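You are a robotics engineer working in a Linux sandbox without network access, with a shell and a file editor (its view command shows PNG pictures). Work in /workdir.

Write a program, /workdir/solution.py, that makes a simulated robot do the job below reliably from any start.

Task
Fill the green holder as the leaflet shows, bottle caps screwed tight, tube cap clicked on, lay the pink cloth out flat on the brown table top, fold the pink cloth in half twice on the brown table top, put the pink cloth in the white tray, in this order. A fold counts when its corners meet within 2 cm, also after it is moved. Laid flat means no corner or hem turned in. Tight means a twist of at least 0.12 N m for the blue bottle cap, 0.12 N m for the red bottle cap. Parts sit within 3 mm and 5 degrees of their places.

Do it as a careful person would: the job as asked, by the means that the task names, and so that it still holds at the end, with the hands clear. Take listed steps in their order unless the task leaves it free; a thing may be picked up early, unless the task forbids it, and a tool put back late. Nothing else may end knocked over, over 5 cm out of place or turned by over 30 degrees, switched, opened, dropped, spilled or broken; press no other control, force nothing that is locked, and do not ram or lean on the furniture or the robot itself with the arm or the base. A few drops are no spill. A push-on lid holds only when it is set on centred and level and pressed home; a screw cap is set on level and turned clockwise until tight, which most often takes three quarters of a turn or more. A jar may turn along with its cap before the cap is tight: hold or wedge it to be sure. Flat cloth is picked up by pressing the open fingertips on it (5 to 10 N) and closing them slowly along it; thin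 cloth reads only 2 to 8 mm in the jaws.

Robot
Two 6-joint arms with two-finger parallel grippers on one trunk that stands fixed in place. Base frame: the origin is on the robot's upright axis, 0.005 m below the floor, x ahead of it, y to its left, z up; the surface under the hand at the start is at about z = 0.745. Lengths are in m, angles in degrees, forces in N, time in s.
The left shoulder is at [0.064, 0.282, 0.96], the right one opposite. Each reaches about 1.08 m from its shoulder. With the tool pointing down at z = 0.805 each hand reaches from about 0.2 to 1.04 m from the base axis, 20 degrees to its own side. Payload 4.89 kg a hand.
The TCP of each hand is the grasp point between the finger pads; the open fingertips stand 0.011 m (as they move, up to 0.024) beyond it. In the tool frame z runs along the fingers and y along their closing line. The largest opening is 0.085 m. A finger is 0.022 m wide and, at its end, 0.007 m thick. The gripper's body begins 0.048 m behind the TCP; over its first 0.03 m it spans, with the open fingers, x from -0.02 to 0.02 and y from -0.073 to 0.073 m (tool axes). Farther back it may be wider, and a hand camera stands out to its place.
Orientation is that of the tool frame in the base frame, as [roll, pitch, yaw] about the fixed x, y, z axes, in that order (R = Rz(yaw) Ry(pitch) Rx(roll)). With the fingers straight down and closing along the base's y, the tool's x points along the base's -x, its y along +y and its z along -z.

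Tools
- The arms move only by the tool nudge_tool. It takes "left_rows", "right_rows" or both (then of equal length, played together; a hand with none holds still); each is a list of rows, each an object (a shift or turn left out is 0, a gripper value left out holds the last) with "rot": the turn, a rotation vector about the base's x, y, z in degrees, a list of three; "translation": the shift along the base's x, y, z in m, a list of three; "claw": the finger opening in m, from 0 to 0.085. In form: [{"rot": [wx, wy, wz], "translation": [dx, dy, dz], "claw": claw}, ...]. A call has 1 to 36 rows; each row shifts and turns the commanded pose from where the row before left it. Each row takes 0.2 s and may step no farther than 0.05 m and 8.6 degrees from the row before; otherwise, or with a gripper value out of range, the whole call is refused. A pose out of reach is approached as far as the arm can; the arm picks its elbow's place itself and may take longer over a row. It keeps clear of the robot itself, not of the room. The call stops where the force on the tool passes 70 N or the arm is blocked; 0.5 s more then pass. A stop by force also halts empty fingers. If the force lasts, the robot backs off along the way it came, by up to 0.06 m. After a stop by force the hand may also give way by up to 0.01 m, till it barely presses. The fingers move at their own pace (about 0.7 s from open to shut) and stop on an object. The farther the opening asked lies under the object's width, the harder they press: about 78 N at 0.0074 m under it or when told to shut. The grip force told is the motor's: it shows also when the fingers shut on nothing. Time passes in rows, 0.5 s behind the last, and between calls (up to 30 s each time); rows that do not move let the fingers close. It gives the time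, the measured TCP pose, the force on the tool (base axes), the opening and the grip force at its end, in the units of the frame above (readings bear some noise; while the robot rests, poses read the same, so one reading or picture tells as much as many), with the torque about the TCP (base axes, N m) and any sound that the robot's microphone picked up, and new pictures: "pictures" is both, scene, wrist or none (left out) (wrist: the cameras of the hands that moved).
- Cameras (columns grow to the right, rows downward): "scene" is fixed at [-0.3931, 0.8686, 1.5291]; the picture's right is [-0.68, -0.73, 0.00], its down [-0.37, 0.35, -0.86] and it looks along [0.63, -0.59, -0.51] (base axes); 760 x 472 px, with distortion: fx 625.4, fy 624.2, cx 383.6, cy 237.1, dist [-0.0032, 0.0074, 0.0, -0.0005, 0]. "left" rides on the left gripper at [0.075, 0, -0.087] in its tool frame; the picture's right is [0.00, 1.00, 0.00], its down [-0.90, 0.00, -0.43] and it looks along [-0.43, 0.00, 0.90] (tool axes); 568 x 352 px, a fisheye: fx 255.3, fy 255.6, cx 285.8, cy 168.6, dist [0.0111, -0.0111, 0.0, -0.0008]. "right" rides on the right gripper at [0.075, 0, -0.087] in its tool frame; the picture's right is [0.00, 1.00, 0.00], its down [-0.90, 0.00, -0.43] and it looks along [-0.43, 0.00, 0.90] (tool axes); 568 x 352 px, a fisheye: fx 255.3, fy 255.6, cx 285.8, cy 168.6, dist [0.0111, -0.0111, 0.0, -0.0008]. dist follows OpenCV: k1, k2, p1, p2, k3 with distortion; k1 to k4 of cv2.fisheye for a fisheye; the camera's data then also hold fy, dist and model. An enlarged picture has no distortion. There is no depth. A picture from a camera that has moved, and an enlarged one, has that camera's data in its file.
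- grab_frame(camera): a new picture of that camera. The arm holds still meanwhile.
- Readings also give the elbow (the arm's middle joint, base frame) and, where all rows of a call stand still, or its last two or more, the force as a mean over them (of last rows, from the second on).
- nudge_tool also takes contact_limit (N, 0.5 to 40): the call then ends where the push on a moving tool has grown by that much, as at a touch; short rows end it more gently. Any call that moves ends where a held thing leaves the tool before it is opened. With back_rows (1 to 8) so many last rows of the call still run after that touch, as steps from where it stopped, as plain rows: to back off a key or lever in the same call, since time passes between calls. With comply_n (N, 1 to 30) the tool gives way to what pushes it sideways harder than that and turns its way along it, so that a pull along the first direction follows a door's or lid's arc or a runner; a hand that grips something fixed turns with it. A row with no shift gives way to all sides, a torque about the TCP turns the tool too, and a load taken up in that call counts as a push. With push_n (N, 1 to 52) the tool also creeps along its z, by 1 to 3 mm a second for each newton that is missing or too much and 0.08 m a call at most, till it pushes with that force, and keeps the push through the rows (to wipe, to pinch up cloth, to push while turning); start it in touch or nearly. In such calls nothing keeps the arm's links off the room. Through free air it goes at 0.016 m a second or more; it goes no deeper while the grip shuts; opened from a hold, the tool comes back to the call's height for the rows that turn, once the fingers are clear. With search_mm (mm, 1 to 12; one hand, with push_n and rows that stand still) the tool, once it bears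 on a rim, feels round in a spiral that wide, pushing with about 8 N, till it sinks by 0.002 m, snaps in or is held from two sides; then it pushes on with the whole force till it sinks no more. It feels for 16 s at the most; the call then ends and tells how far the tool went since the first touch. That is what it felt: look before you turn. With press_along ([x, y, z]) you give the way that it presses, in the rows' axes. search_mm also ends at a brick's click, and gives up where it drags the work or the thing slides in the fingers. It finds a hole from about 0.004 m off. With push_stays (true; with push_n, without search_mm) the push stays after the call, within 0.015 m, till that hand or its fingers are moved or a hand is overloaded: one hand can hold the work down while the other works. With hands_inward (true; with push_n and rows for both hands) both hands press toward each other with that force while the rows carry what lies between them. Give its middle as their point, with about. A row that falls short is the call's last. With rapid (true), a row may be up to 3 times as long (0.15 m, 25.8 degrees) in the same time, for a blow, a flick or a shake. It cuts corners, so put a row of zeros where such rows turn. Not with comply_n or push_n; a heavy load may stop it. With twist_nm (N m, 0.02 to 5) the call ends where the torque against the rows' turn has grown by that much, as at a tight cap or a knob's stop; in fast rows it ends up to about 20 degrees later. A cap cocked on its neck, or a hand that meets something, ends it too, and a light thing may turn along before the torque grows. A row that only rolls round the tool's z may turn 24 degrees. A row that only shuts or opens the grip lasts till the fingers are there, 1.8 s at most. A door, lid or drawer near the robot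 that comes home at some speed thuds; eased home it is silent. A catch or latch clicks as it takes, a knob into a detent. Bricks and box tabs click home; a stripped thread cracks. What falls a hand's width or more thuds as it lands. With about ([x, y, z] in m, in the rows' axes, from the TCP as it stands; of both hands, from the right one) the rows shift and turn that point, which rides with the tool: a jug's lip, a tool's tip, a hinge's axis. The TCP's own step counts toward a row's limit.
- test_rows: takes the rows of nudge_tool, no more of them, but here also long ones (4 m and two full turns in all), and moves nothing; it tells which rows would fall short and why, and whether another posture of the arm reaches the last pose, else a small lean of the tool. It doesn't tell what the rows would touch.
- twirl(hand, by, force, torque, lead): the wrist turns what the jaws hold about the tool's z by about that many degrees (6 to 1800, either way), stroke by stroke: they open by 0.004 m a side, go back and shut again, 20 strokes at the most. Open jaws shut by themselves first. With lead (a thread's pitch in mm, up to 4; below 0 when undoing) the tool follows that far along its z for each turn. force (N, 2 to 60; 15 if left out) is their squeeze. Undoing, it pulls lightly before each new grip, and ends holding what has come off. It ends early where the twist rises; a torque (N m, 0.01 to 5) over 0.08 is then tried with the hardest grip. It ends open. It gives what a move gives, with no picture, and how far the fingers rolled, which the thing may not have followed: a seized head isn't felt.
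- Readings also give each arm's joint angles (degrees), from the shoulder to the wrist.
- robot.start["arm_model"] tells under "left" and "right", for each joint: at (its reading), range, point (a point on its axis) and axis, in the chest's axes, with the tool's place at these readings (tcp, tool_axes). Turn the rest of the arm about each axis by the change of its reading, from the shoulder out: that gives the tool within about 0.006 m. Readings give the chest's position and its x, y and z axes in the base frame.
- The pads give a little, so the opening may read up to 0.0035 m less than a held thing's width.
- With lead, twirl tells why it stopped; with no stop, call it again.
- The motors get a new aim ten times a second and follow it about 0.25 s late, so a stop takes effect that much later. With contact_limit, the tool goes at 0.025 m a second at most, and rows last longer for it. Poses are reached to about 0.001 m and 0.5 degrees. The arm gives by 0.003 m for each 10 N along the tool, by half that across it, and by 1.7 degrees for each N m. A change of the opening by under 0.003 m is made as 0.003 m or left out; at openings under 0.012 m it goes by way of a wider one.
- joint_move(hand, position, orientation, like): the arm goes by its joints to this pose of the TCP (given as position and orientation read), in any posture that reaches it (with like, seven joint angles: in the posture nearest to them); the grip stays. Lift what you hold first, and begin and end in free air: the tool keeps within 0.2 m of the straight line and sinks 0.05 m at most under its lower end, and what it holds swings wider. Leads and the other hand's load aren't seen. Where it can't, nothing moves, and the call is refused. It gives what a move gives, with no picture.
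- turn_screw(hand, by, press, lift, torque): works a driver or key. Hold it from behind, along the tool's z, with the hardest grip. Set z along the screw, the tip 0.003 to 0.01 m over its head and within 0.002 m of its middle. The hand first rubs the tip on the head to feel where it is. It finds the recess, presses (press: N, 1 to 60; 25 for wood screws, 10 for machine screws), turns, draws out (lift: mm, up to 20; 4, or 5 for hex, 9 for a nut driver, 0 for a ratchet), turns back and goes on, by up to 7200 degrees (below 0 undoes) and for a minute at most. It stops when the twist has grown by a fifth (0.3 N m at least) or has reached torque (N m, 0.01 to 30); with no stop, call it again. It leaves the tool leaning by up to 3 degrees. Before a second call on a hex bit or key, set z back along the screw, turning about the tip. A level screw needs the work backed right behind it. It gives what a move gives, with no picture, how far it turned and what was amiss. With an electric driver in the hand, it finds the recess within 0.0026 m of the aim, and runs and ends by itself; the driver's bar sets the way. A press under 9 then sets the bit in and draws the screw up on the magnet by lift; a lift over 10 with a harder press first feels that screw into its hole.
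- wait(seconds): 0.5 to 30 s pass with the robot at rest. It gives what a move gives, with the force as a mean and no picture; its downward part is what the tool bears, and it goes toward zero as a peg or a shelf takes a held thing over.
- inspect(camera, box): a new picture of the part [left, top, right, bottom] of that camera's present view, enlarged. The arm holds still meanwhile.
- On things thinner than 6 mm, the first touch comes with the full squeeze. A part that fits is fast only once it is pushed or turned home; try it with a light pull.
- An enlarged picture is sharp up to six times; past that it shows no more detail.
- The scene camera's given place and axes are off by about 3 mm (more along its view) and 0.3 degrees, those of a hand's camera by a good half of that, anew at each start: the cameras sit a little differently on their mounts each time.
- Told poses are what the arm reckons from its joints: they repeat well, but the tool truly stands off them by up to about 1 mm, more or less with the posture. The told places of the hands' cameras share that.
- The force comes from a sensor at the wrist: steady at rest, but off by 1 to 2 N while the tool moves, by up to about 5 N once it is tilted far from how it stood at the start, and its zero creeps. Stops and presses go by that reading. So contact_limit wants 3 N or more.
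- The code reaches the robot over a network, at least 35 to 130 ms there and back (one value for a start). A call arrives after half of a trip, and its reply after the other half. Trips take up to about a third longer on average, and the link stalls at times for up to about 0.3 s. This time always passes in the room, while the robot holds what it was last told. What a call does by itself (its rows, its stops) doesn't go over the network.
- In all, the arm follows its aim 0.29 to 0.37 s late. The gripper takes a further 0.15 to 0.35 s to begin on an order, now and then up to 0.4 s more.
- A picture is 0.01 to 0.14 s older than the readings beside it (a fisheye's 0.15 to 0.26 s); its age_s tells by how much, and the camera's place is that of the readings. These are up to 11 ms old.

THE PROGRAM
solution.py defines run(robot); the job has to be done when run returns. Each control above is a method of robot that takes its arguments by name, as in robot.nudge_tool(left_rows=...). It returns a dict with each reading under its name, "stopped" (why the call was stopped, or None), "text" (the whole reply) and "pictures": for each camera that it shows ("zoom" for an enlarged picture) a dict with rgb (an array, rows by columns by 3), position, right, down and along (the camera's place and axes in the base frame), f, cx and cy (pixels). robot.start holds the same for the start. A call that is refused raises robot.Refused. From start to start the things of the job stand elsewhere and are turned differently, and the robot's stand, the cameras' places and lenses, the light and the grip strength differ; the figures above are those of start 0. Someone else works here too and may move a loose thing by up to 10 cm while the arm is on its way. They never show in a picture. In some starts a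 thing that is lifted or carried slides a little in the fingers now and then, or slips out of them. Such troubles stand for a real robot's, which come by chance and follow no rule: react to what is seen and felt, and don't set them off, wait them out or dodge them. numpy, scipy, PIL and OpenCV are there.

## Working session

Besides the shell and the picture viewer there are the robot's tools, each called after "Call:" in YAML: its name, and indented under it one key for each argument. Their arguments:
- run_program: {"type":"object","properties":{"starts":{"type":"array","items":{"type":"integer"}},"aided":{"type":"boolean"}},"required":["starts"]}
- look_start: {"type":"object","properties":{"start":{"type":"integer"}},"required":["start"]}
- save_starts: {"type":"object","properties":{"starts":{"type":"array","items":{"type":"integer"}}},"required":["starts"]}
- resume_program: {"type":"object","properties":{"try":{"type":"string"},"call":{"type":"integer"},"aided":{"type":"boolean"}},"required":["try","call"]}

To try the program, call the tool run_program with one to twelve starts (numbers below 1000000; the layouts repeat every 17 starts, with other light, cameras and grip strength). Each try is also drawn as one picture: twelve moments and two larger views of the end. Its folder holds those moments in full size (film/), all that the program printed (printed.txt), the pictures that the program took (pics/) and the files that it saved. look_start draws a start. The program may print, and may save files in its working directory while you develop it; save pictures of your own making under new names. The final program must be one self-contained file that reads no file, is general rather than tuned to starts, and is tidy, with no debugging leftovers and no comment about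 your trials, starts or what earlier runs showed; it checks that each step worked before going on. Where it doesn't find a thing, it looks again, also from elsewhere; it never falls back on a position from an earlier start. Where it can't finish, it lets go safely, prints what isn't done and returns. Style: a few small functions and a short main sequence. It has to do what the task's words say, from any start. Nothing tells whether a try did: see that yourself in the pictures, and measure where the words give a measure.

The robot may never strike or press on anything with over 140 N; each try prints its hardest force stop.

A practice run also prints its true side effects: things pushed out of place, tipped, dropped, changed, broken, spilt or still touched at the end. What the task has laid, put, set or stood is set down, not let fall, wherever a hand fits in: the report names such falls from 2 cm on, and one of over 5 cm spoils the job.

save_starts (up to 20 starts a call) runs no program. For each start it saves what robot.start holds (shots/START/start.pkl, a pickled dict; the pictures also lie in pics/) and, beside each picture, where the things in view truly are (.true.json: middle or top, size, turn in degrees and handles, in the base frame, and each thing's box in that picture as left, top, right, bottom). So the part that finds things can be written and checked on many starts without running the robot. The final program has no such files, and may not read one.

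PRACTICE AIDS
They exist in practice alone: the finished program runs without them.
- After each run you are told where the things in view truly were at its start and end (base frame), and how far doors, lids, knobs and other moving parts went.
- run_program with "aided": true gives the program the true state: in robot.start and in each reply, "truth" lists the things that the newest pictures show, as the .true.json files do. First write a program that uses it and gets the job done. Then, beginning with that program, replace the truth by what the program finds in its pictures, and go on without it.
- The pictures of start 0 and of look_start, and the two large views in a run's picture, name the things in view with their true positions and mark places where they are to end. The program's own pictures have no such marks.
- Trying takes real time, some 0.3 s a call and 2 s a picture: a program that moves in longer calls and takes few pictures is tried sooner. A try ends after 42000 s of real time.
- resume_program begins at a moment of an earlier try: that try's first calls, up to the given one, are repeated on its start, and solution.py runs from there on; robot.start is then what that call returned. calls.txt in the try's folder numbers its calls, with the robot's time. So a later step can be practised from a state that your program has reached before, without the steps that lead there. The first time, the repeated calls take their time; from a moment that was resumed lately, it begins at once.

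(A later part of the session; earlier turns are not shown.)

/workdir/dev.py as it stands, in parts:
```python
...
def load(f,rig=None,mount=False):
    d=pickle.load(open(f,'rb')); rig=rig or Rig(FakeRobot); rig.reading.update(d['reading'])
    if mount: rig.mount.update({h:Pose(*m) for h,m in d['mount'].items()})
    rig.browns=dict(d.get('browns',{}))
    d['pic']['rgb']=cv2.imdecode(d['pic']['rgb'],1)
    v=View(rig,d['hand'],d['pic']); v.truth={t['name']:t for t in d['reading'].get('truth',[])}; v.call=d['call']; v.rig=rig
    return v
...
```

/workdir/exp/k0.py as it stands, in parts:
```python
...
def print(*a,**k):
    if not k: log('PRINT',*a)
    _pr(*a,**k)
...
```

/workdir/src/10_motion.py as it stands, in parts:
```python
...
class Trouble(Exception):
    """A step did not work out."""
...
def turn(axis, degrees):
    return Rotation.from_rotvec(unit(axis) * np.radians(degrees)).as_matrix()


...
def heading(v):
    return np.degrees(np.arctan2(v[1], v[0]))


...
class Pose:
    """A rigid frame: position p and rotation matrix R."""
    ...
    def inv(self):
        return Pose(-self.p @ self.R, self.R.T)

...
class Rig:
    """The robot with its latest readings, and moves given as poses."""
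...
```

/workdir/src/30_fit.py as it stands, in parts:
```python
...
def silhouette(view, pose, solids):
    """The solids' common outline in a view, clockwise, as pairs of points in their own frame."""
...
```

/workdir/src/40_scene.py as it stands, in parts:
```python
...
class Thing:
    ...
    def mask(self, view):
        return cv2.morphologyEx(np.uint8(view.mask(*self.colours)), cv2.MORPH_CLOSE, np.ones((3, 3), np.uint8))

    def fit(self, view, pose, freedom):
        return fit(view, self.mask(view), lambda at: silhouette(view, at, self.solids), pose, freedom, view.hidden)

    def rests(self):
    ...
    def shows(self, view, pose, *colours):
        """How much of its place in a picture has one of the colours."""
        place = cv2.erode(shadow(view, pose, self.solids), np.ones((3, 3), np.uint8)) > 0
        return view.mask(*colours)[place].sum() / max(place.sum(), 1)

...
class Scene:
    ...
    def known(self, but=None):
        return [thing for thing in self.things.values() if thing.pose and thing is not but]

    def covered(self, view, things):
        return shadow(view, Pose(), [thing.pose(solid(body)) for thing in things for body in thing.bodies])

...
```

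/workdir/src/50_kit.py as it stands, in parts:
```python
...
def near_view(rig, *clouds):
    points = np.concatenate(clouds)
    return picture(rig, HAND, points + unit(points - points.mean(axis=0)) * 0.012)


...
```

```bash
cd /workdir; cat src/50_kit.py
```

```text
# ---------------------------------------------------------------- filling the holder

HAND = "left"
CAPS = {"blue cap": "cleaner bottle", "red cap": "anti-static bottle", "tube cap": "tube"}
SCREW_CAPS = ("blue cap", "red cap")
LEAFLET_ORDER = ("cleaner bottle", "anti-static bottle", "blue cap", "red cap", "brush", "tube", "tube cap", "block", "blower")
CAP_SEAT = 0.062
PITCH = 3.0
TIGHT = 0.2
OVERHEAD = 0.135


@dataclass
class Grip:
    """A way to take a thing: the tool in the thing's frame, the width held and the opening to come with."""
    tool: Pose
    width: float
    opening: float


def travel(rig, scene, goal, held=None, **options):
    """Up, across and down: the empty hand over everything, a held thing no higher than the way asks."""
    start, points = rig.pose(HAND), hand_points(round(max(rig.width(HAND), options.get("claw", 0)), 2))
    if held:
        points = np.r_[points, (start.inv() @ held.pose)(held.points)]
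    for height in scene.z + np.arange(0.04 if held else OVERHEAD, 0.2, 0.015):
        up, over = (pose.shifted(Z * max(0, height - pose(points)[:, 2].min())) for pose in (start, goal))
        way = [rig.arm[HAND].between(up, over, share) for share in np.linspace(0, 1, 21)]
        way = [pose.shifted(Z * max(0, height - pose(points)[:, 2].min())) for pose in way]
        if not held or min(scene.clearance(pose(points), held) for pose in way) > 0.01:
            break
    stopped = rig.follow({HAND: way + [goal]}, step=0.035 if held else 0.045, rest=2, **options)
    if held:
        held.pose = rig.pose(HAND) @ start.inv() @ held.pose
    if stopped:
        raise Trouble("the hand was stopped on its way: " + stopped)


def look_at(rig, scene, target, radius, height):
    travel(rig, scene, viewpoint(rig.arm[HAND], target, height), claw=OPEN)
    return picture(rig, HAND, ring(target, radius))


def feel(rig, scene, point, sides):
    """Touch down on a point with the closed fingertips; tells how much higher than that they met something."""
    poses = [hand_down(point + Z * (fingertip(0) + 0.027), heading(scene.holder.R[:, 0]) + side) for side in sides]
    arm, now = rig.arm[HAND], rig.pose(HAND)
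    travel(rig, scene, min(poses, key=lambda pose: abs(arm.roll(pose) - arm.roll(now))), claw=0)
    rig.shift(HAND, -Z * 0.035, step=0.002, contact_limit=4)
    return rig.pose(HAND).p[2] - fingertip(0) - point[2]


def glimpse_holder(rig):
    height = rig.pose(HAND).p[2] + 0.12
    for spot in ([0.68, 0.27], [0.78, 0.15], [0.6, 0.4], [0.6, 0.05], [0.8, 0.4]):
        target = np.r_[spot, 0.77]
        rig.move(HAND, viewpoint(rig.arm[HAND], target, height - target[2]), rest=2)
        holder = find_holder(picture(rig, HAND, ring(target, 0.3)), target[2])
        if holder:
            return holder
    raise Trouble("the green holder was not found")


def find_scene(rig):
    """Measure the holder, and with it the table, by sight and touch; the touch also sets the camera's depth right."""
    scene = Scene(glimpse_holder(rig))
    for spot in ((-0.27, 0.3), (-0.27, 0.1), (-0.2, 0.42)):
        look_at(rig, scene, scene.table([*spot, 0]), 0.1, 0.3)
        if calibrate(rig, HAND):
            break
    view = look_at(rig, scene, scene.holder.p, 0.15, 0.22)
    holder, share = fit_holder(view, scene.holder, (0.005, 0.005, 0.01, 0, 0, 2))
    rise = feel(rig, Scene(holder), holder([-0.018, 0.003, 0]), (180,))
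    if share < 0.5 or not -0.007 < rise < 0.01:
        raise Trouble("the green holder is not where it seemed to be")
    toward = view.tool(Z * fingertip(view.opening)) - view.camera.p
    rig.mount[HAND] = view.told.inv() @ view.camera.shifted(toward * rise / toward[2])
    rig.shift(HAND, Z * 0.12)
    return Scene(fit_holder(view, holder.shifted(Z * rise), (0.005, 0.005, 0, 0, 0, 1))[0])


def survey(rig, scene, wanted):
    """Look over the table, from further places as long as a wanted thing is missing."""
    spots = ((-0.17, 0.4), (-0.17, 0.12), (-0.33, 0.15), (-0.33, 0.42), (-0.2, 0.58), (-0.03, 0.5), (-0.03, 0.2), (-0.1, -0.05))
    for number, spot in enumerate(spots):
        if number >= 2 and all(thing.pose for thing in wanted):
            break
        scene.update(look_at(rig, scene, scene.table([*spot, 0]), 0.21, 0.36))


def locate(rig, scene, thing):
    """See a thing and its neighbours from straight above."""
    for _ in range(4):
        if not thing.pose:
            survey(rig, scene, [thing])
        if not thing.pose:
            break
        middle = thing.middle
        scene.update(look_at(rig, scene, at_height(middle, scene.z), 0.14, 0.26))
        if thing.trust < 0.6:
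            thing.pose = None
        elif norm(thing.middle - middle) < 0.03:
            return
    raise Trouble(f"the {thing.name} was not found")


def grips(thing):
    """Ways to take a thing where it is, with level jaws across its axis and the fingertips off its support."""
    axis, support = thing.pose.R[:, 2], thing.pose(thing.corners)[:, 2].min()
    if abs(axis[2]) > 0.7:
        closings = [thing.pose.R @ level(spin) for spin in range(0, 360, 15 if thing.round else 90)]
    else:
        closings = [side * np.cross(axis, Z) for side in (1, -1)]
    for closing, lean in itertools.product(closings, (0, 15, -15, 30, -30, 45, -45, 60)):
        closing = unit(at_height(closing, 0))
        width = 2 * (thing.half[0] if thing.round else thing.half @ abs(closing @ thing.pose.R)[:2])
        tool = hand_down(thing.pose(Z * thing.hold), heading(closing) + 90, lean)
        tool = tool.shifted(tool.R[:, 2] * (0.01 - fingertip(width)))
        tool = tool.shifted(Z * max(0, support + 0.002 - tool(np.concatenate(pads(round(width, 3))))[:, 2].min()))
        for room in (0.018, 0.01):
            yield Grip(thing.pose.inv() @ tool, width, width + room)


def backed_off(tool, thing):
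    """The tool drawn back along its z till the fingertips are clear of the thing's top."""
    local = (tool.inv() @ thing.pose)(thing.corners)
    between = local[abs(local[:, 0]) < 0.025, 2].min(initial=0.01)
    return tool.shifted(tool.R[:, 2] * (between - 0.034))


def room_for(rig, scene, thing, tool, opening):
    """The clearance of the hand at a pose and on its way there; negative if it is out of reach."""
    way = [tool.shifted(-tool.R[:, 2] * back) for back in (0, 0.025, 0.05)]
    points = hand_points(round(opening, 3))
    if tool(points)[:, 2].min() < scene.z + 0.001 or not all(map(rig.arm[HAND].reaches, way + [way[-1].shifted(Z * 0.04)])):
        return -1.0
    return min(scene.clearance(pose(points), thing) for pose in way)


def plan(rig, scene, thing, ways, goals):
    """The grip and goal pose that leave the hand most room and least lean; None if it fits nowhere."""
    rated = {}

    def rate(tool, opening):
        key = (*tool.p.round(3), *tool.R.round(2).ravel(), round(opening, 3))
        if key not in rated:
            room = room_for(rig, scene, thing, tool, opening)
            lean = np.degrees(np.arccos(min(-tool.R[2, 2], 1)))
            rated[key] = (min(room, 0.008) - lean * 1e-4 - lean ** 2 * 4e-6 - abs(rig.arm[HAND].roll(tool)) * 1e-5
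                          if room > 0.001 else -np.inf)
        return rated[key]

    options = [(rate(thing.pose @ grip.tool, grip.opening) + (grip.opening - 1.6 * grip.width) / 3, grip)
               for grip in ways]
    best, chosen = -np.inf, None
    for taking, grip in sorted(options, key=lambda option: -option[0]):
        for goal in goals if taking + 0.008 > best else ():
            score = taking + rate(goal @ grip.tool, grip.width + 0.008)
            if score > best:
                best, chosen = score, (grip, goal)
    return chosen


def near_view(rig, *clouds):
    points = np.concatenate(clouds)
    return picture(rig, HAND, points + unit(points - points.mean(axis=0)) * 0.012)


def pick(rig, scene, thing, grip):
    """Hover, check that the thing is still there, and take it."""
    travel(rig, scene, backed_off(thing.pose @ grip.tool, thing), claw=grip.opening)
    pose, share = thing.fit(near_view(rig, thing.pose(thing.corners)), thing.pose, (0.002, 0.002, 0, 0, 0, 2))
    if share < 0.4:
        raise Trouble(f"the {thing.name} is no longer where it was")
    thing.pose = pose
    rig.follow({HAND: [backed_off(pose @ grip.tool, thing)]})
    if rig.follow({HAND: [pose @ grip.tool]}, step=0.005, contact_limit=5):
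        raise Trouble(f"the fingers met something at the {thing.name}")
    rig.grip([HAND], grip.width - thing.give)
    if not holding(rig, thing, grip):
        raise Trouble(f"the {thing.name} is not in the jaws")
    tool = rig.pose(HAND)
    thing.pose = pose.shifted(tool.R[:, 1] * ((tool.p - pose(Z * thing.hold)) @ tool.R[:, 1]))


def holding(rig, thing, grip):
    return abs(rig.width(HAND) - grip.width) < thing.give + 0.0005 and rig.reading[HAND + "_grip_force"] > 4


def move_held(rig, thing, *stops, **options):
    """Bring a held thing straight through poses, and keep track of it."""
    held = rig.pose(HAND).inv() @ thing.pose
    way = [a.toward(b, share) for a, b in zip((thing.pose,) + stops, stops) for share in (0.25, 0.5, 0.75, 1)]
    stopped = rig.follow({HAND: [pose @ held.inv() for pose in way]}, **options)
    thing.pose = rig.pose(HAND) @ held
    return stopped


def carry(rig, scene, thing, goal):
    travel(rig, scene, goal @ thing.pose.inv() @ rig.pose(HAND), thing)


def let_go(rig, thing, grip):
    rig.grip([HAND], grip.width + 0.008)
    rig.follow({HAND: [backed_off(rig.pose(HAND), thing)]}, step=0.012, rest=2)


def set_down(rig, scene, thing, grip, place):
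    carry(rig, scene, thing, place.shifted(Z * 0.02))
    move_held(rig, thing, place.shifted(-Z * 0.005), step=0.003, contact_limit=4)
    let_go(rig, thing, grip)
    thing.pose = place


def goals_of(scene, thing):
    """The poses in which a thing is home: a box either way round, a round thing turned any way."""
    if thing.name in CAPS:
        home = Pose(scene.things[CAPS[thing.name]].pose(Z * CAP_SEAT), scene.holder.R)
    else:
        home = scene.holder @ Pose([0, POCKETS[thing.name][0] / 1000, -POCKET_DEPTH], turn(Z, -90))
    spins = range(0, 360, 15 if thing.round else 180)
    return [home @ Pose(R=turn(Z, spin)) for spin in spins]


def free_places(scene, thing):
    """Resting poses at the roomiest spot near a thing: upright, or lying if it is too slim to stand."""
    spots = [scene.table([x, y, 0]) for x in np.arange(-0.28, -0.13, 0.02) for y in np.arange(0.1, 0.52, 0.02)]
    room = lambda spot: scene.clearance(np.array([spot + Z * 0.01]), thing)
    spot = max(spots, key=lambda spot: min(room(spot), 0.08) - 0.05 * norm(spot - thing.pose.p))
    rest = list(thing.rests())[int(thing.height > 8 * thing.half[0])][0]
    rest = rest.shifted(-at_height(rest(Z * thing.height / 2), 0))
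    return [Pose(spot, turn(Z, yaw)) @ rest for yaw in range(0, 360, 30)]


def line_up(rig, scene, thing, goal):
    """Hold the thing over its pocket, and correct the goal by the holder as the hand sees it from there."""
    carry(rig, scene, thing, goal.shifted(Z * (POCKET_DEPTH + 0.011)))
    view = near_view(rig, thing.pose(thing.corners), ring(at_height(goal.p, scene.holder.p[2]), 0.05))
    seen, share = fit_holder(view, scene.holder, (0.002, 0.002, 0, 0, 0, 0), scene.covered(view, scene.known()))
    return goal.shifted(seen.p - scene.holder.p) if share > 0.4 and view.tool.R[2, 2] < -0.8 else goal


def corner_first(rig, scene, thing, goal):
    """Dip the foot's corner into the pocket, bring it up against the walls and stand the thing up there."""
    lead, mouth = scene.holder.R @ unit([-1, -1, 0]), goal.shifted(Z * POCKET_DEPTH)
    tipped = lambda aside, up, degrees: mouth.varied(np.r_[lead * aside + Z * up, np.cross(Z, lead) * np.radians(degrees)])
    move_held(rig, thing, tipped(-0.003, 0.011, 7), step=0.004, degrees=2)
    if move_held(rig, thing, tipped(-0.003, -0.0005, 7), step=0.0015, contact_limit=4):
        mouth = mouth.shifted(Z * (thing.pose.p[2] - mouth.p[2] + 0.001))
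    move_held(rig, thing, tipped(0.0015, -0.0005, 7), tipped(0.0015, -0.0025, 0), tipped(0, -0.004, 0), step=0.0015, degrees=1)


def lower_home(rig, thing, goal, slack):
    """Lower a held thing till it sits; feel for the opening if it lands on the rim."""
    move_held(rig, thing, goal.shifted(-Z * 0.003), step=0.002, contact_limit=6)
    if thing.pose.p[2] > goal.p[2] + slack:
        held = rig.pose(HAND).inv() @ thing.pose
        rig.rows({HAND: [{}] * 3}, push_n=10, search_mm=4, press_along=[0, 0, -1])
        thing.pose = rig.pose(HAND) @ held
    if thing.pose.p[2] > goal.p[2] + slack:
        raise Trouble(f"the {thing.name} does not go in")


def fasten(rig, scene, thing, grip):
    """Screw tight or click on what needs it, and let go; tells whether that worked and the top is at its height."""
    done = True
    if thing.name in SCREW_CAPS:
        done = "torque" in str(rig.call("twirl", hand=HAND, by=1200, force=15, torque=TIGHT, lead=PITCH)["stopped"])
    let_go(rig, thing, grip)
    rise = feel(rig, scene, thing.pose(Z * thing.height), (90, 270))
    if thing.name == "tube cap" and abs(rise) < 0.005:
        rig.rows({HAND: [{}] * 12}, push_n=52, press_along=[0, 0, -1])
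        return "snap" in rig.heard
    return done and abs(rise) < 0.003


def take_again(rig, scene, thing, grip, hold):
    """Take a badly seated thing where it was let go; a screw cap is undone first."""
    travel(rig, scene, backed_off(hold, thing).shifted(Z * 0.02), claw=grip.opening)
    rig.follow({HAND: [hold]}, step=0.004, contact_limit=5)
    if thing.name in SCREW_CAPS:
        rig.call("twirl", hand=HAND, by=-1000, force=15, lead=-PITCH)
    rig.grip([HAND], grip.width - thing.give)
    thing.pose = rig.pose(HAND) @ grip.tool.inv()


def seat(rig, scene, thing, grip, goal):
    """Set a held thing in its pocket or on its neck, and make it fast."""
    if thing.name in CAPS:
        carry(rig, scene, thing, goal.shifted(Z * (scene.things[CAPS[thing.name]].height - CAP_SEAT + 0.008)))
    else:
        goal = line_up(rig, scene, thing, goal)
        corner_first(rig, scene, thing, goal)
    rig.heard = ""
    lower_home(rig, thing, goal, 0.012)
    if not holding(rig, thing, grip):
        raise Trouble(f"the {thing.name} has left the jaws")
    thing.pose, hold = goal, rig.pose(HAND)
    thing.home = fasten(rig, scene, thing, grip)
    if not thing.home:
        take_again(rig, scene, thing, grip, hold)
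        raise Trouble(f"the {thing.name} did not sit right")


def install(rig, scene, thing):
    """Take a thing from the table and seat it; where no grip allows that, move it to a free spot instead."""
    locate(rig, scene, thing)
    ways = list(grips(thing))
    straight = [grip for grip in ways if thing.name not in CAPS or grip.tool.R[2, 2] < -0.999]
    direct = plan(rig, scene, thing, straight, goals_of(scene, thing))
    grip, goal = direct or plan(rig, scene, thing, ways, free_places(scene, thing)) or (None, None)
    if not grip:
        raise Trouble(f"the hand has no room to take the {thing.name}")
    pick(rig, scene, thing, grip)
    origin = thing.pose
    try:
        (seat if direct else set_down)(rig, scene, thing, grip, goal)
    except Trouble:
        if holding(rig, thing, grip):
            set_down(rig, scene, thing, grip, origin)
        raise


def fill_holder(rig, scene):
    survey(rig, scene, scene.things.values())
    for name in LEAFLET_ORDER:
        thing = scene.things[name]
        for _ in range(7):
            try:
                install(rig, scene, thing)
            except Trouble as trouble:
                print("Trying again:", trouble)
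                rig.shift(HAND, Z * 0.04, claw=rig.width(HAND) + 0.006)
            if thing.home:
                break
        else:
            raise Trouble(f"the {name} is not in its place")
```

```bash
cd /workdir; cat src/60_cloth.py exp/cl.py exp/e3.py exp/dbg.py exp/k0.py exp/e8.py exp/zz.py b.sh lg.sh ks.sh show.py dev.py; ls runs | tail -30
```

```text
# ---------------------------------------------------------------- the cloth's outline

SIDE = 0.28


@dataclass
class Corner:
    """A pointed place of the outline, with the straight stretches that leave it."""
    p: np.ndarray
    inward: np.ndarray
    angle: float
    blunt: float
    runs: tuple

    @property
    def flaw(self):
        return abs(self.angle - 90) / 12 + self.blunt / 0.002 + sum(0.025 / (len(run) * 0.001) for run in self.runs) / 2


class Outline:
    """The cloth's edge as seen from above: anticlockwise points a millimetre apart."""

    def __init__(self, points):
        if np.sum(np.cross(points, np.roll(points, -1, axis=0))[:, 2]) < 0:
            points = points[::-1]
        loop = ndimage.gaussian_filter1d(points, 1.0, axis=0, mode="wrap")
        loop = np.r_[loop, loop[:1]]
        run = np.r_[0, np.cumsum(norm(np.diff(loop, axis=0)))]
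        self.points = np.stack([np.interp(np.arange(0, run[-1], 0.001), run, axis) for axis in loop.T], axis=1)
        moments = cv2.moments(np.float32(self.points[:, :2] * 1000))
        self.area = moments["m00"] * 1e-6
        self.centre = np.r_[np.array([moments["m10"], moments["m01"]]) / moments["m00"] / 1000, points[0, 2]]
        self.corners = self.find_corners()

    def find_corners(self):
        ahead, behind = (unit(np.roll(self.points, n, axis=0) - self.points) for n in (-14, 14))
        bend = 180 - np.degrees(np.arctan2(np.cross(ahead, behind)[:, 2], np.sum(ahead * behind, axis=1))) % 360
        peaks = np.flatnonzero((bend > 40) & (bend == ndimage.maximum_filter1d(bend, 21, mode="wrap")))
        return sorted((self.corner_at(index) for index in peaks), key=lambda corner: corner.flaw)

    def corner_at(self, index):
        legs = [self.points[(index + way * np.arange(320)) % len(self.points)] for way in (1, -1)]
        ways = [unit(leg[18:26].mean(axis=0) - leg[4:12].mean(axis=0)) for leg in legs]
        feet = [leg[4:26].mean(axis=0) for leg in legs]
        along = np.linalg.lstsq(np.c_[ways[0], -ways[1]], feet[1] - feet[0], rcond=None)[0]
        blunt = norm(self.points - feet[0] - along[0] * ways[0]).min()
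        point = feet[0] + along[0] * ways[0] if blunt < 0.004 else self.points[index]
        angle = np.degrees(np.arccos(np.clip(ways[0] @ ways[1], -1, 1)))
        return Corner(point, unit(ways[0] + ways[1]), angle, blunt, tuple(straight_part(leg) for leg in legs))


def straight_part(leg):
    """The start of a stretch of outline, up to its first kink or clear bend."""
    index = np.arange(16, len(leg) - 10)
    before, after = unit(leg[index] - leg[index - 10]), unit(leg[index + 10] - leg[index])
    overall = unit(leg[index] - leg[0])
    ends = (np.sum(before * after, axis=1) < np.cos(np.radians(24))) | (np.sum(overall * after, axis=1) < np.cos(np.radians(32)))
    return leg[:index[ends.argmax()] + 5] if ends.any() else leg


def cloth_in(view, z):
    pink = cv2.morphologyEx(view.mask("pink").astype(np.uint8), cv2.MORPH_OPEN, np.ones((3, 3), np.uint8))
    found = outlines(pink, 400)
    return Outline(view.on_plane(found[0], z + 0.002)) if found else None
_k=[0]
def see(rig,T,h,centre,height=0.42,rad=0.21,tag=''):
    rig.move(h,viewpoint(rig.arm[h],centre,height),claw=OPEN)
    v=picture(rig,h,ring(centre,rad)); o=cloth_in(v,T.p[2]); cloth_truth(rig,T,tag)
    draw(v,o,T,tag); return o
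def draw(v,o,T,tag):
    im=np.ascontiguousarray(v.rgb[...,::-1]).astype(np.uint8)
    if o:
      for c in o.corners:
        for r in c.runs: cv2.polylines(im,[v.pixels(r).round().astype(np.int32)],False,(0,255,0) if c.flaw<2.5 else (255,100,0),1)
        u=v.pixels(c.p).round().astype(int); cv2.circle(im,tuple(map(int,u)),4,(0,0,255),1); cv2.putText(im,f'{c.flaw:.1f}',(int(u[0])+5,int(u[1])),0,0.4,(0,255,255))
      log('  outline',tag,'area',round(o.area/SIDE**2,3),[(T.inv()(c.p)[:2].round(3).tolist(),round(c.angle),round(c.blunt*1000,1),[len(r) for r in c.runs]) for c in o.corners[:5]])
    cv2.imwrite(f'c{_k[0]:02d}_{tag}.png',im); _k[0]+=1
def reachable(rig,h,p,side,z0):
    for lean in (0,-10,10,-20,20,-30,30):
        if all(rig.arm[h].reaches(hand_down(at_height(p,z0+dz),side,lean)) for dz in (0.02,0.1)): return lean
    log('UNREACHABLE',h,p); return 0
def epinch(rig,z0,grips,w=0.04,n=3,push=7):
    stops={}
    for h,(p,side,*ln) in grips.items():
        lean=ln[0] if ln else reachable(rig,h,p,side,z0)
        low=0.0275*np.cos(np.radians(lean))+0.011*np.sin(np.radians(abs(lean)))
        pose=hand_down(at_height(p,z0+low),side,lean)
        pose=pose.shifted(at_height(-0.022*pose.R[:,2]+0.011*np.sign(lean)*pose.R[:,0],0))
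        stops[h]=(pose.shifted([0,0,0.07]),pose)
    rig.move_both(stops,claw=w)
    rig.rows({h:[{},{},{}]+[{'claw':float(x)} for x in np.linspace(w,0,n+1)[1:]]+[{},{}] for h in grips},push_n=push)
    rig.follow({h:[rig.pose(h).shifted([0,0,0.02])] for h in grips},step=0.01)
def erelease(rig,hands,w=0.04):
    rig.grip(hands,w)
    rig.follow({h:[rig.pose(h).shifted([0,0,0.08])] for h in hands},step=0.03)
def park(rig,T,h):
    rig.move(h,rig.pose(h).shifted([0,0,max(0,T.p[2]+0.2-rig.pose(h).p[2])]),hand_down([0.5,0.42 if h=='left' else -0.45,T.p[2]+0.3],180))
def pair(T,x,y,half,z,inward,a):
    """both hands on a line along the table's y; camera sides given in table headings"""
    return {h:hand_down(T([x,y+s*half,z]),a+(-s*inward)) for h,s in (('left',1),('right',-1))}
def play(rig,keys,**kw):
    return rig.move_both({h:[k[h] for k in keys] for h in HANDS},**kw)
def run(robot):
    rig=Rig(robot)
    T=true_table(rig); a=heading(T.R[:,0]); z0=T.p[2]
    park(rig,T,'left')
    o=see(rig,T,'right',T([-0.08,-0.02,0]),tag='start',height=0.36)
    c=o.corners[0]
    epinch(rig,z0,{'right':(c.p+c.inward*0.02,heading(c.inward))})
    side=a+90
    rig.move('right',hand_down(T([-0.17,-0.03,0.44]),side),rest=4)
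    rig.follow({'right':[hand_down(T([-0.19,-0.03-0.33*s,0.44-0.38*s]),side) for s in np.linspace(0,1,20)[1:]]},step=0.03)
    o=see(rig,T,'left',T([-0.19,-0.06,0]),tag='kite',height=0.36)
    A=rig.pose('right').p
    tip=max(o.corners,key=lambda c:norm(c.p-A)); run=max(tip.runs,key=len); n=min(len(run)-15,80)
    B=run[n]; d=unit(at_height(A-B,0)); log('tip dist',norm(tip.p-A),n)
    epinch(rig,z0,{'left':(B+d*0.02,heading(d))})
    half=(np.hypot(SIDE,SIDE-n/1000)-0.04-0.012)/2
    play(rig,[pair(T,-0.2,-0.03,half-0.02,0.2,90,a),pair(T,-0.3,-0.03,half,0.3,90,a),pair(T,-0.40,-0.03,half,0.28,90,a)],rest=2,pictures='scene'); cloth_truth(rig,T,'hang')
    play(rig,[pair(T,-0.39,-0.03,half,0.07,90,a),pair(T,-0.2,-0.03,half,0.05,90,a),pair(T,-0.075,-0.03,half,0.03,90,a)],step=0.03)
    erelease(rig,['left'])
    o=see(rig,T,'left',T([-0.18,0.0,0]),tag='tri',height=0.40)
    A=rig.pose('right').p
    cs=[c for c in o.corners if 0.22<norm(at_height(c.p-A,0))<0.29]
    c=min(cs,key=lambda c:(c.p-A)@T.R[:,0]+0.01*c.flaw)
    epinch(rig,z0,{'left':(c.p+c.inward*0.02,heading(c.inward))})
    half=0.122
    play(rig,[pair(T,-0.15,-0.03,half-0.015,0.25,45,a),pair(T,-0.1,-0.03,half,0.34,45,a)],rest=3,pictures='scene'); cloth_truth(rig,T,'hang')
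    play(rig,[pair(T,-0.03,-0.03,half,0.31,45,a),pair(T,-0.3,-0.03,half,0.04,45,a),pair(T,-0.315,-0.03,half,0.027,45,a)],step=0.03)
    erelease(rig,HANDS)
    park(rig,T,'left')
    o=see(rig,T,'right',T([-0.18,-0.03,0]),tag='flat1')

# ---------------------------------------------------------------- dev helpers
import pickle, time, sys
np.set_printoptions(precision=4,suppress=True,linewidth=200)
_log=open('log.txt','w'); _t0=time.time(); _n=[0]
def log(*a):
    print(f'[{_n[0]}]',*a,file=_log,flush=True)
_call=Rig.call
def _logged(self,control,**kw):
    r=_call(self,control,**kw); _n[0]+=1
    extra=[l for l in r['text'].split('\n') if not l.startswith(('left_','right_','chest','time','left joints','right joints','truth')) and 'has an f, cx' not in l]
    if control not in('inspect','grab_frame'):
        hs=[h for h in HANDS if h+'_rows' in kw or kw.get('hand')==h] or HANDS
        o={k:v for k,v in kw.items() if not k.endswith('_rows')}
        log('   ',f"t={r['time']} w={time.time()-_t0:.0f}",control[:5],o or '',*[f"{h[0]}:{r[h+'_position']} {r[h+'_orientation']} F{r[h+'_wrist_force']} T{r[h+'_wrist_torque']} w{r[h+'_gripper_width']} g{r[h+'_grip_force']}" for h in hs],[e[:150] for e in extra] or '')
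    return r
Rig.call=_logged
def truth(rig,name):
    for t in rig.reading.get('truth',[]):
        if t['name']==name: return t
def cloth_truth(rig,T=None,tag=''):
    t=truth(rig,'pink cloth')
    if t: log('CLOTH',tag,(np.round(T.inv()(t['own_corners']),3).tolist() if T else t['own_corners']),t['lies_open'],t['top_z'])
    return t
def true_table(rig):
    for cam in ('right','left','scene',None):
        t=truth(rig,'white tray')
        if t: break
        rig.call('grab_frame',camera=cam)
    R=turn(Z,t['yaw']+90)
    return Pose(np.r_[t['centre'][:2],t['foot_top_z'][0]]+R@[0.15,0.33,0],R)
MOUNT0=Pose([0.075,0,-0.087],np.c_[[0,1,0],unit([-0.9026,0,-0.4305]),unit([-0.4305,0,0.9026])])
def looking(cam_pos,along,right):
    a=unit(along); r=np.array(right,float); r=unit(r-a*(r@a))
    return Pose(cam_pos,np.c_[r,np.cross(a,r),a])@MOUNT0.inv()
def zoom(rig,h,box=(150,40,420,250),name=None):
    z=rig.call('inspect',camera=h,box=list(box))['pictures']['zoom']
    if name: cv2.imwrite(name+'.png',z['rgb'][...,::-1])
    return z
_views=[]
_vinit=View.__init__
def _vsave(self,rig,hand,pic):
    browns=dict(rig.browns)
    _vinit(self,rig,hand,pic)
    d=dict(hand=hand,pic={k:(np.array(v) if k=='rgb' else v) for k,v in pic.items()},reading={k:v for k,v in rig.reading.items() if k not in('pictures','arm_model')},call=_n[0]+0,browns=browns,mount={h:(m.p,m.R) for h,m in rig.mount.items()})
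    self.id=len(_views); _views.append(0)
    d['pic']['rgb']=cv2.imencode('.png',d['pic']['rgb'])[1]
    pickle.dump(d,open(f'view{self.id:03d}.pkl','wb'))
View.__init__=_vsave
NAMES={'cleaner bottle':'cleaner dropper bottle','anti-static bottle':'anti-static dropper bottle','block':'teal polishing block','blower':'orange dust blower','tube':'purple swab tube','brush':'yellow dusting brush','blue cap':'blue bottle cap','red cap':'red bottle cap','tube cap':'white tube cap'}
def ps(p): return f"{np.round(p.p*1000,1).tolist()} z{np.round(p.R[:,2],3).tolist()} yaw{heading(p.R[:,0]):.1f}" if p else None
_tfit=Thing.fit
def _tf(self,view,pose,freedom,*a,**kw):
    r=_tfit(self,view,pose,freedom,*a,**kw)
    if freedom!=ANY_PLACE: log('  FIT',self.name,'v',view.id,f'{r[1]:.2f}','d',np.round((r[0].p-pose.p)*1000,1),np.round(rotvec(r[0].R@pose.R.T),1))
    return r
Thing.fit=_tf
_fh=fit_holder
def fit_holder(view,pose,*a,**kw):
    r=_fh(view,pose,*a,**kw); log('  FIT holder v',view.id,f'{r[1]:.2f}','d',np.round((r[0].p-pose.p)*1000,1)); return r
_plan=plan
def plan(rig,scene,thing,ways,goals):
    t=time.process_time(); r=_plan(rig,scene,thing,ways,goals)
    if r:
        g,goal=r; a,b=thing.pose@g.tool,goal@g.tool
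        log('PLAN',thing.name,ps(thing.pose),f'w{g.width:.3f} o{g.opening:.3f}','take',ps(a),f'{room_for(rig,scene,thing,a,g.opening):.4f}','put',ps(b),f'{room_for(rig,scene,thing,b,g.width+.008):.4f}',f'{time.process_time()-t:.1f}s')
    return r
def tr(rig,thing,tag=''):
    t=truth(rig,NAMES[thing.name])
    log('TRUE',tag,thing.name,t and (t['centre'],t['yaw'],t['tilt'],t['foot_top_z']),'mine',thing.pose and (thing.pose(Z*thing.height/2),ps(thing.pose)))
_lu=line_up
def line_up(rig,scene,thing,goal):
    r=_lu(rig,scene,thing,goal); rig.call('grab_frame',camera='left'); t=truth(rig,NAMES[thing.name])
    if t: log('INHAND',thing.name,'true-mine',np.round((t['centre']-thing.pose(Z*thing.height/2))*1000,1),'tilt',t['tilt'],'yaw',t['yaw'],'w',rig.width('left'))
    return r

_tt=feel
def feel(*a):
    r=_tt(*a); log('TOP',round(r*1000,1)); return r
_lh=lower_home
def lower_home(rig,thing,goal,slack):
    try: _lh(rig,thing,goal,slack)
    finally: log('SEAT',thing.name,np.round((thing.pose.p-goal.p)*1000,1),'F',rig.force('left'))
_cal=calibrate
def calibrate(rig,h):
    r=_cal(rig,h); log('CAL',h,r,rig.mount[h].p); return r
_pr=print
def print(*a,**k):
    if not k: log('PRINT',*a)
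    _pr(*a,**k)
_up=Scene.update
def _upd(self,view):
    _up(self,view); log('  SCENE v',view.id,' '.join(f"{n[:6]}:{th.trust:.2f}{'' if th.upright else 'L'}" for n,th in self.things.items() if th.pose and not th.home))
Scene.update=_upd

def run(robot):
    rig=Rig(robot)
    rig.move('right',hand_down([0.45,-0.45,1.05],180))
    scene=find_scene(rig); log('z',scene.z)
    try: fill_holder(rig,scene)
    except Trouble as t: print('FAILED',t)
    look_at(rig,scene,scene.holder.p,.15,.26); rig.call('grab_frame',camera='left')
    for th in scene.things.values(): tr(rig,th,'end')
    log('END',_n[0])
_run=run
def run(robot):
    try: _run(robot)
    except Exception:
        import traceback; log('CRASH',traceback.format_exc())
#!/bin/bash
cd /workdir; cat src/*.py exp/dbg.py "$@" exp/zz.py > solution.py; python3 -m py_compile solution.py; date
#!/bin/bash
# lg.sh run [pattern] : log lines without plain calls
grep -vE '^\[[0-9]+\]     t=' runs/$1/log.txt | cut -c1-${2:-260}
#!/bin/bash
# ks.sh RUNPREFIX : kit summary per start
for d in runs/$1*; do echo "== $d $(grep -c 'search_mm' $d/log.txt) searches; $(grep -o 't=[0-9.]*' $d/log.txt | tail -1)"
grep -E "PRINT|CRASH|Error" $d/log.txt | cut -c1-150
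grep 'search_mm' $d/log.txt | sed -E 's/^(\[[0-9]+\]).*first touch: (\[[^]]*\]).*/   search \1 \2/' | cut -c1-90
grep INHAND $d/log.txt | python3 -c "
import sys,re
for l in sys.stdin:
    v=[float(x) for x in re.search(r'true-mine \[(.*?)\]',l).group(1).split()]; t=int(re.search(r'tilt (\d+)',l).group(1))
    if max(map(abs,v))>1.7 or t>1: print('  ',l.strip()[:90])"
echo "   tops" $(grep TOP $d/log.txt | awk '{print $NF}') " tilts" $(grep 'TRUE end' $d/log.txt | sed -E 's/.*\], [-0-9.]+, ([0-9]+), \[.*mine.*/\1/' | cut -c1-12)
done
from dev import *
run=sys.argv[1]; ids=list(map(int,sys.argv[2].split(','))); cols=int(sys.argv[3]) if len(sys.argv)>3 else 4; w=int(sys.argv[4]) if len(sys.argv)>4 else 400
ims=[]
for k in ids:
    im=cv2.resize(bgr(load(f'runs/{run}/view{k:03d}.pkl')),(w,w),interpolation=cv2.INTER_AREA); cv2.putText(im,str(k),(5,20),0,.6,(0,255,255),2); ims.append(im)
montage(ims,cols,'m.png')
import glob,pickle,sys
for _f in sorted(glob.glob('/workdir/src/*.py')): exec(compile(open(_f).read(),_f,'exec'))
np.set_printoptions(precision=4,suppress=True,linewidth=200)
_start=pickle.load(open('/workdir/shots/0/start.pkl','rb'))
class FakeRobot: start=_start
def load(f,rig=None,mount=False):
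    d=pickle.load(open(f,'rb')); rig=rig or Rig(FakeRobot); rig.reading.update(d['reading'])
    if mount: rig.mount.update({h:Pose(*m) for h,m in d['mount'].items()})
    rig.browns=dict(d.get('browns',{}))
    d['pic']['rgb']=cv2.imdecode(d['pic']['rgb'],1)
    v=View(rig,d['hand'],d['pic']); v.truth={t['name']:t for t in d['reading'].get('truth',[])}; v.call=d['call']; v.rig=rig
    return v
def bgr(v): return np.ascontiguousarray(v.rgb[...,::-1]).astype(np.uint8)
PAL=np.array([[60,90,120],[255,255,255],[200,160,255],[0,255,255],[0,128,255],[0,0,255],[200,0,150],[255,0,0],[160,160,0],[0,200,0],[0,0,0]],np.uint8)
def montage(ims,cols,out,w=None):
    if w: ims=[cv2.resize(i,(w,w*i.shape[0]//i.shape[1]),interpolation=cv2.INTER_AREA) for i in ims]
    ims=ims+[np.zeros_like(ims[0])]*(-len(ims)%cols)
    cv2.imwrite(out,np.vstack([np.hstack(ims[i:i+cols]) for i in range(0,len(ims),cols)]))
011_start45
011_start7
012_start0
013_start0
014_start0
014_start16
014_start22
014_start7
015_start1
015_start2
015_start3
015_start4
015_start5
015_start6
015_start8
015_start9
016_start5
017_start5
018_start1
018_start10
018_start11
018_start12
018_start2
018_start3
018_start4
018_start6
018_start8
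018_start9
019_start10
019_start3
```

```bash
cd /workdir; python3 - <<'E'
import re
p='src/40_scene.py'; s=open(p).read()
s=s.replace('''    def fit(self, view, pose, freedom):
        return fit(view, self.mask(view), lambda at: silhouette(view, at, self.solids), pose, freedom, view.hidden)
''','''    def fit(self, view, pose, freedom, hidden=0):
        return fit(view, self.mask(view), lambda at: silhouette(view, at, self.solids), pose, freedom, view.hidden | hidden)
''')
open(p,'w').write(s)
p='src/50_kit.py'; s=open(p).read()
s=s.replace('''    pose, share = thing.fit(near_view(rig, thing.pose(thing.corners)), thing.pose, (0.002, 0.002, 0, 0, 0, 2))
    if share < 0.4:
        raise Trouble(f"the {thing.name} is no longer where it was")
    thing.pose = pose
''','''    view = near_view(rig, thing.pose(thing.corners))
    pose, share = thing.fit(view, thing.pose, (0.002, 0.002, 0, 0, 0, 2), scene.covered(view, scene.known(but=thing)))
    if share < 0.4 and thing.shows(view, thing.pose, "brown") > 0.25:
        raise Trouble(f"the {thing.name} is no longer where it was")
    thing.pose = pose = pose if share >= 0.4 else thing.pose
''')
open(p,'w').write(s)
E
cat > t1.py <<'E'
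from dev import *
import json
rig=Rig(FakeRobot); a=rig.arm['left']; print(a.base,a.longest,a.offset,a.wrist,a.flange)
for k in range(17):
    try:
        for cam in ('scene','right','left'):
            f=glob.glob(f'shots/{k}/pics/*{cam}.true.json')[0]; t=json.load(open(f)); t=t if isinstance(t,list) else t.get('things',t)
            t={x['name']:x for x in t}
            if 'white tray' in t: break
        tr=t['white tray']; R=turn(Z,tr['yaw']+90); T=Pose(np.r_[tr['centre'][:2],tr['foot_top_z'][0]]+R@[.15,.33,0],R)
        lf=[v for n,v in t.items() if 'leaflet' in n]
        print(k,T.p,round(heading(R[:,0]),1),[(T.inv()(l['centre']).round(3).tolist(),l['yaw'],l['size']) for l in lf], T.inv()(t['pink cloth']['own_corners'])[:,:2].round(2).tolist())
    except Exception as e: print(k,repr(e))
E
python3 t1.py
```

```text
[0.06   0.4199 0.9599] 0.816906220872979 -0.13399206608303524 0.10000719192342543 0.24203062226999839
0 [ 0.7647 -0.0732  0.745 ] 5.0 [([0.19, 0.242, 0.133], -72.0, [0.42, 0.193, 0.265])] [[-0.09, 0.03], [-0.02, -0.05], [-0.02, -0.15], [-0.18, -0.04]]
1 [ 0.9114 -0.059   0.745 ] 2.0 [] [[-0.06, 0.07], [-0.02, -0.03], [-0.06, -0.13], [-0.13, 0.04]]
2 [ 0.8317 -0.0517  0.745 ] -1.0 [([0.159, 0.129, 0.132], -85.0, [0.42, 0.193, 0.265])] [[-0.14, 0.05], [-0.06, -0.01], [-0.04, -0.11], [-0.22, -0.02]]
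3 [ 0.7807 -0.0222  0.736 ] 5.0 [([0.141, 0.178, 0.132], -84.0, [0.42, 0.193, 0.265])] [[-0.06, 0.01], [-0.01, -0.09], [-0.0, -0.14], [-0.13, -0.05]]
4 [0.8586 0.0487 0.74  ] 4.0 [] [[-0.01, 0.05], [0.05, -0.03], [0.07, -0.13], [-0.08, -0.01]]
5 [ 0.8291 -0.0883  0.749 ] -3.0 [([0.135, 0.172, 0.133], -86.0, [0.42, 0.193, 0.265])] [[-0.04, 0.09], [0.01, 0.01], [-0.01, -0.09], [-0.11, 0.06]]
6 [ 0.8037 -0.0565  0.742 ] -6.0 [] [[0.01, 0.02], [0.05, -0.06], [0.04, -0.15], [-0.07, -0.01]]
7 [ 0.8222 -0.0834  0.737 ] 1.0 [] [[-0.08, 0.05], [-0.03, -0.04], [-0.03, -0.12], [-0.15, 0.02]]
8 [ 0.9545 -0.0206  0.733 ] 3.0 [] [[-0.1, 0.01], [-0.02, -0.06], [0.01, -0.16], [-0.17, -0.06]]
9 [ 0.8062 -0.1303  0.74  ] -5.0 [] [[-0.11, 0.04], [-0.07, -0.06], [-0.08, -0.15], [-0.19, -0.0]]
10 [ 0.7741 -0.0813  0.737 ] -3.0 [([0.13, 0.191, 0.132], -92.0, [0.42, 0.193, 0.265])] [[-0.11, -0.0], [-0.04, -0.08], [-0.05, -0.17], [-0.17, -0.05]]
11 [ 0.7754 -0.0904  0.73  ] -2.0 [([0.116, 0.34, 0.133], -87.0, [0.42, 0.193, 0.265])] [[-0.05, 0.07], [0.02, -0.0], [0.03, -0.1], [-0.11, 0.01]]
12 [ 0.8865 -0.0476  0.747 ] 3.0 [] [[-0.1, 0.06], [-0.03, 0.02], [-0.01, -0.13], [-0.24, -0.02]]
13 [ 0.811 -0.099  0.749] 0.0 [] [[-0.03, 0.06], [0.0, -0.04], [-0.03, -0.12], [-0.11, 0.03]]
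14 [0.8577 0.0229 0.746 ] 6.0 [] [[-0.07, 0.04], [-0.08, -0.07], [-0.09, -0.12], [-0.16, 0.04]]
15 [ 0.8057 -0.0203  0.742 ] -4.0 [] [[-0.12, 0.01], [-0.07, -0.08], [-0.07, -0.18], [-0.19, -0.06]]
16 [ 0.9164 -0.018   0.749 ] 2.0 [] [[-0.03, 0.04], [0.02, -0.05], [0.02, -0.13], [-0.1, -0.02]]
```

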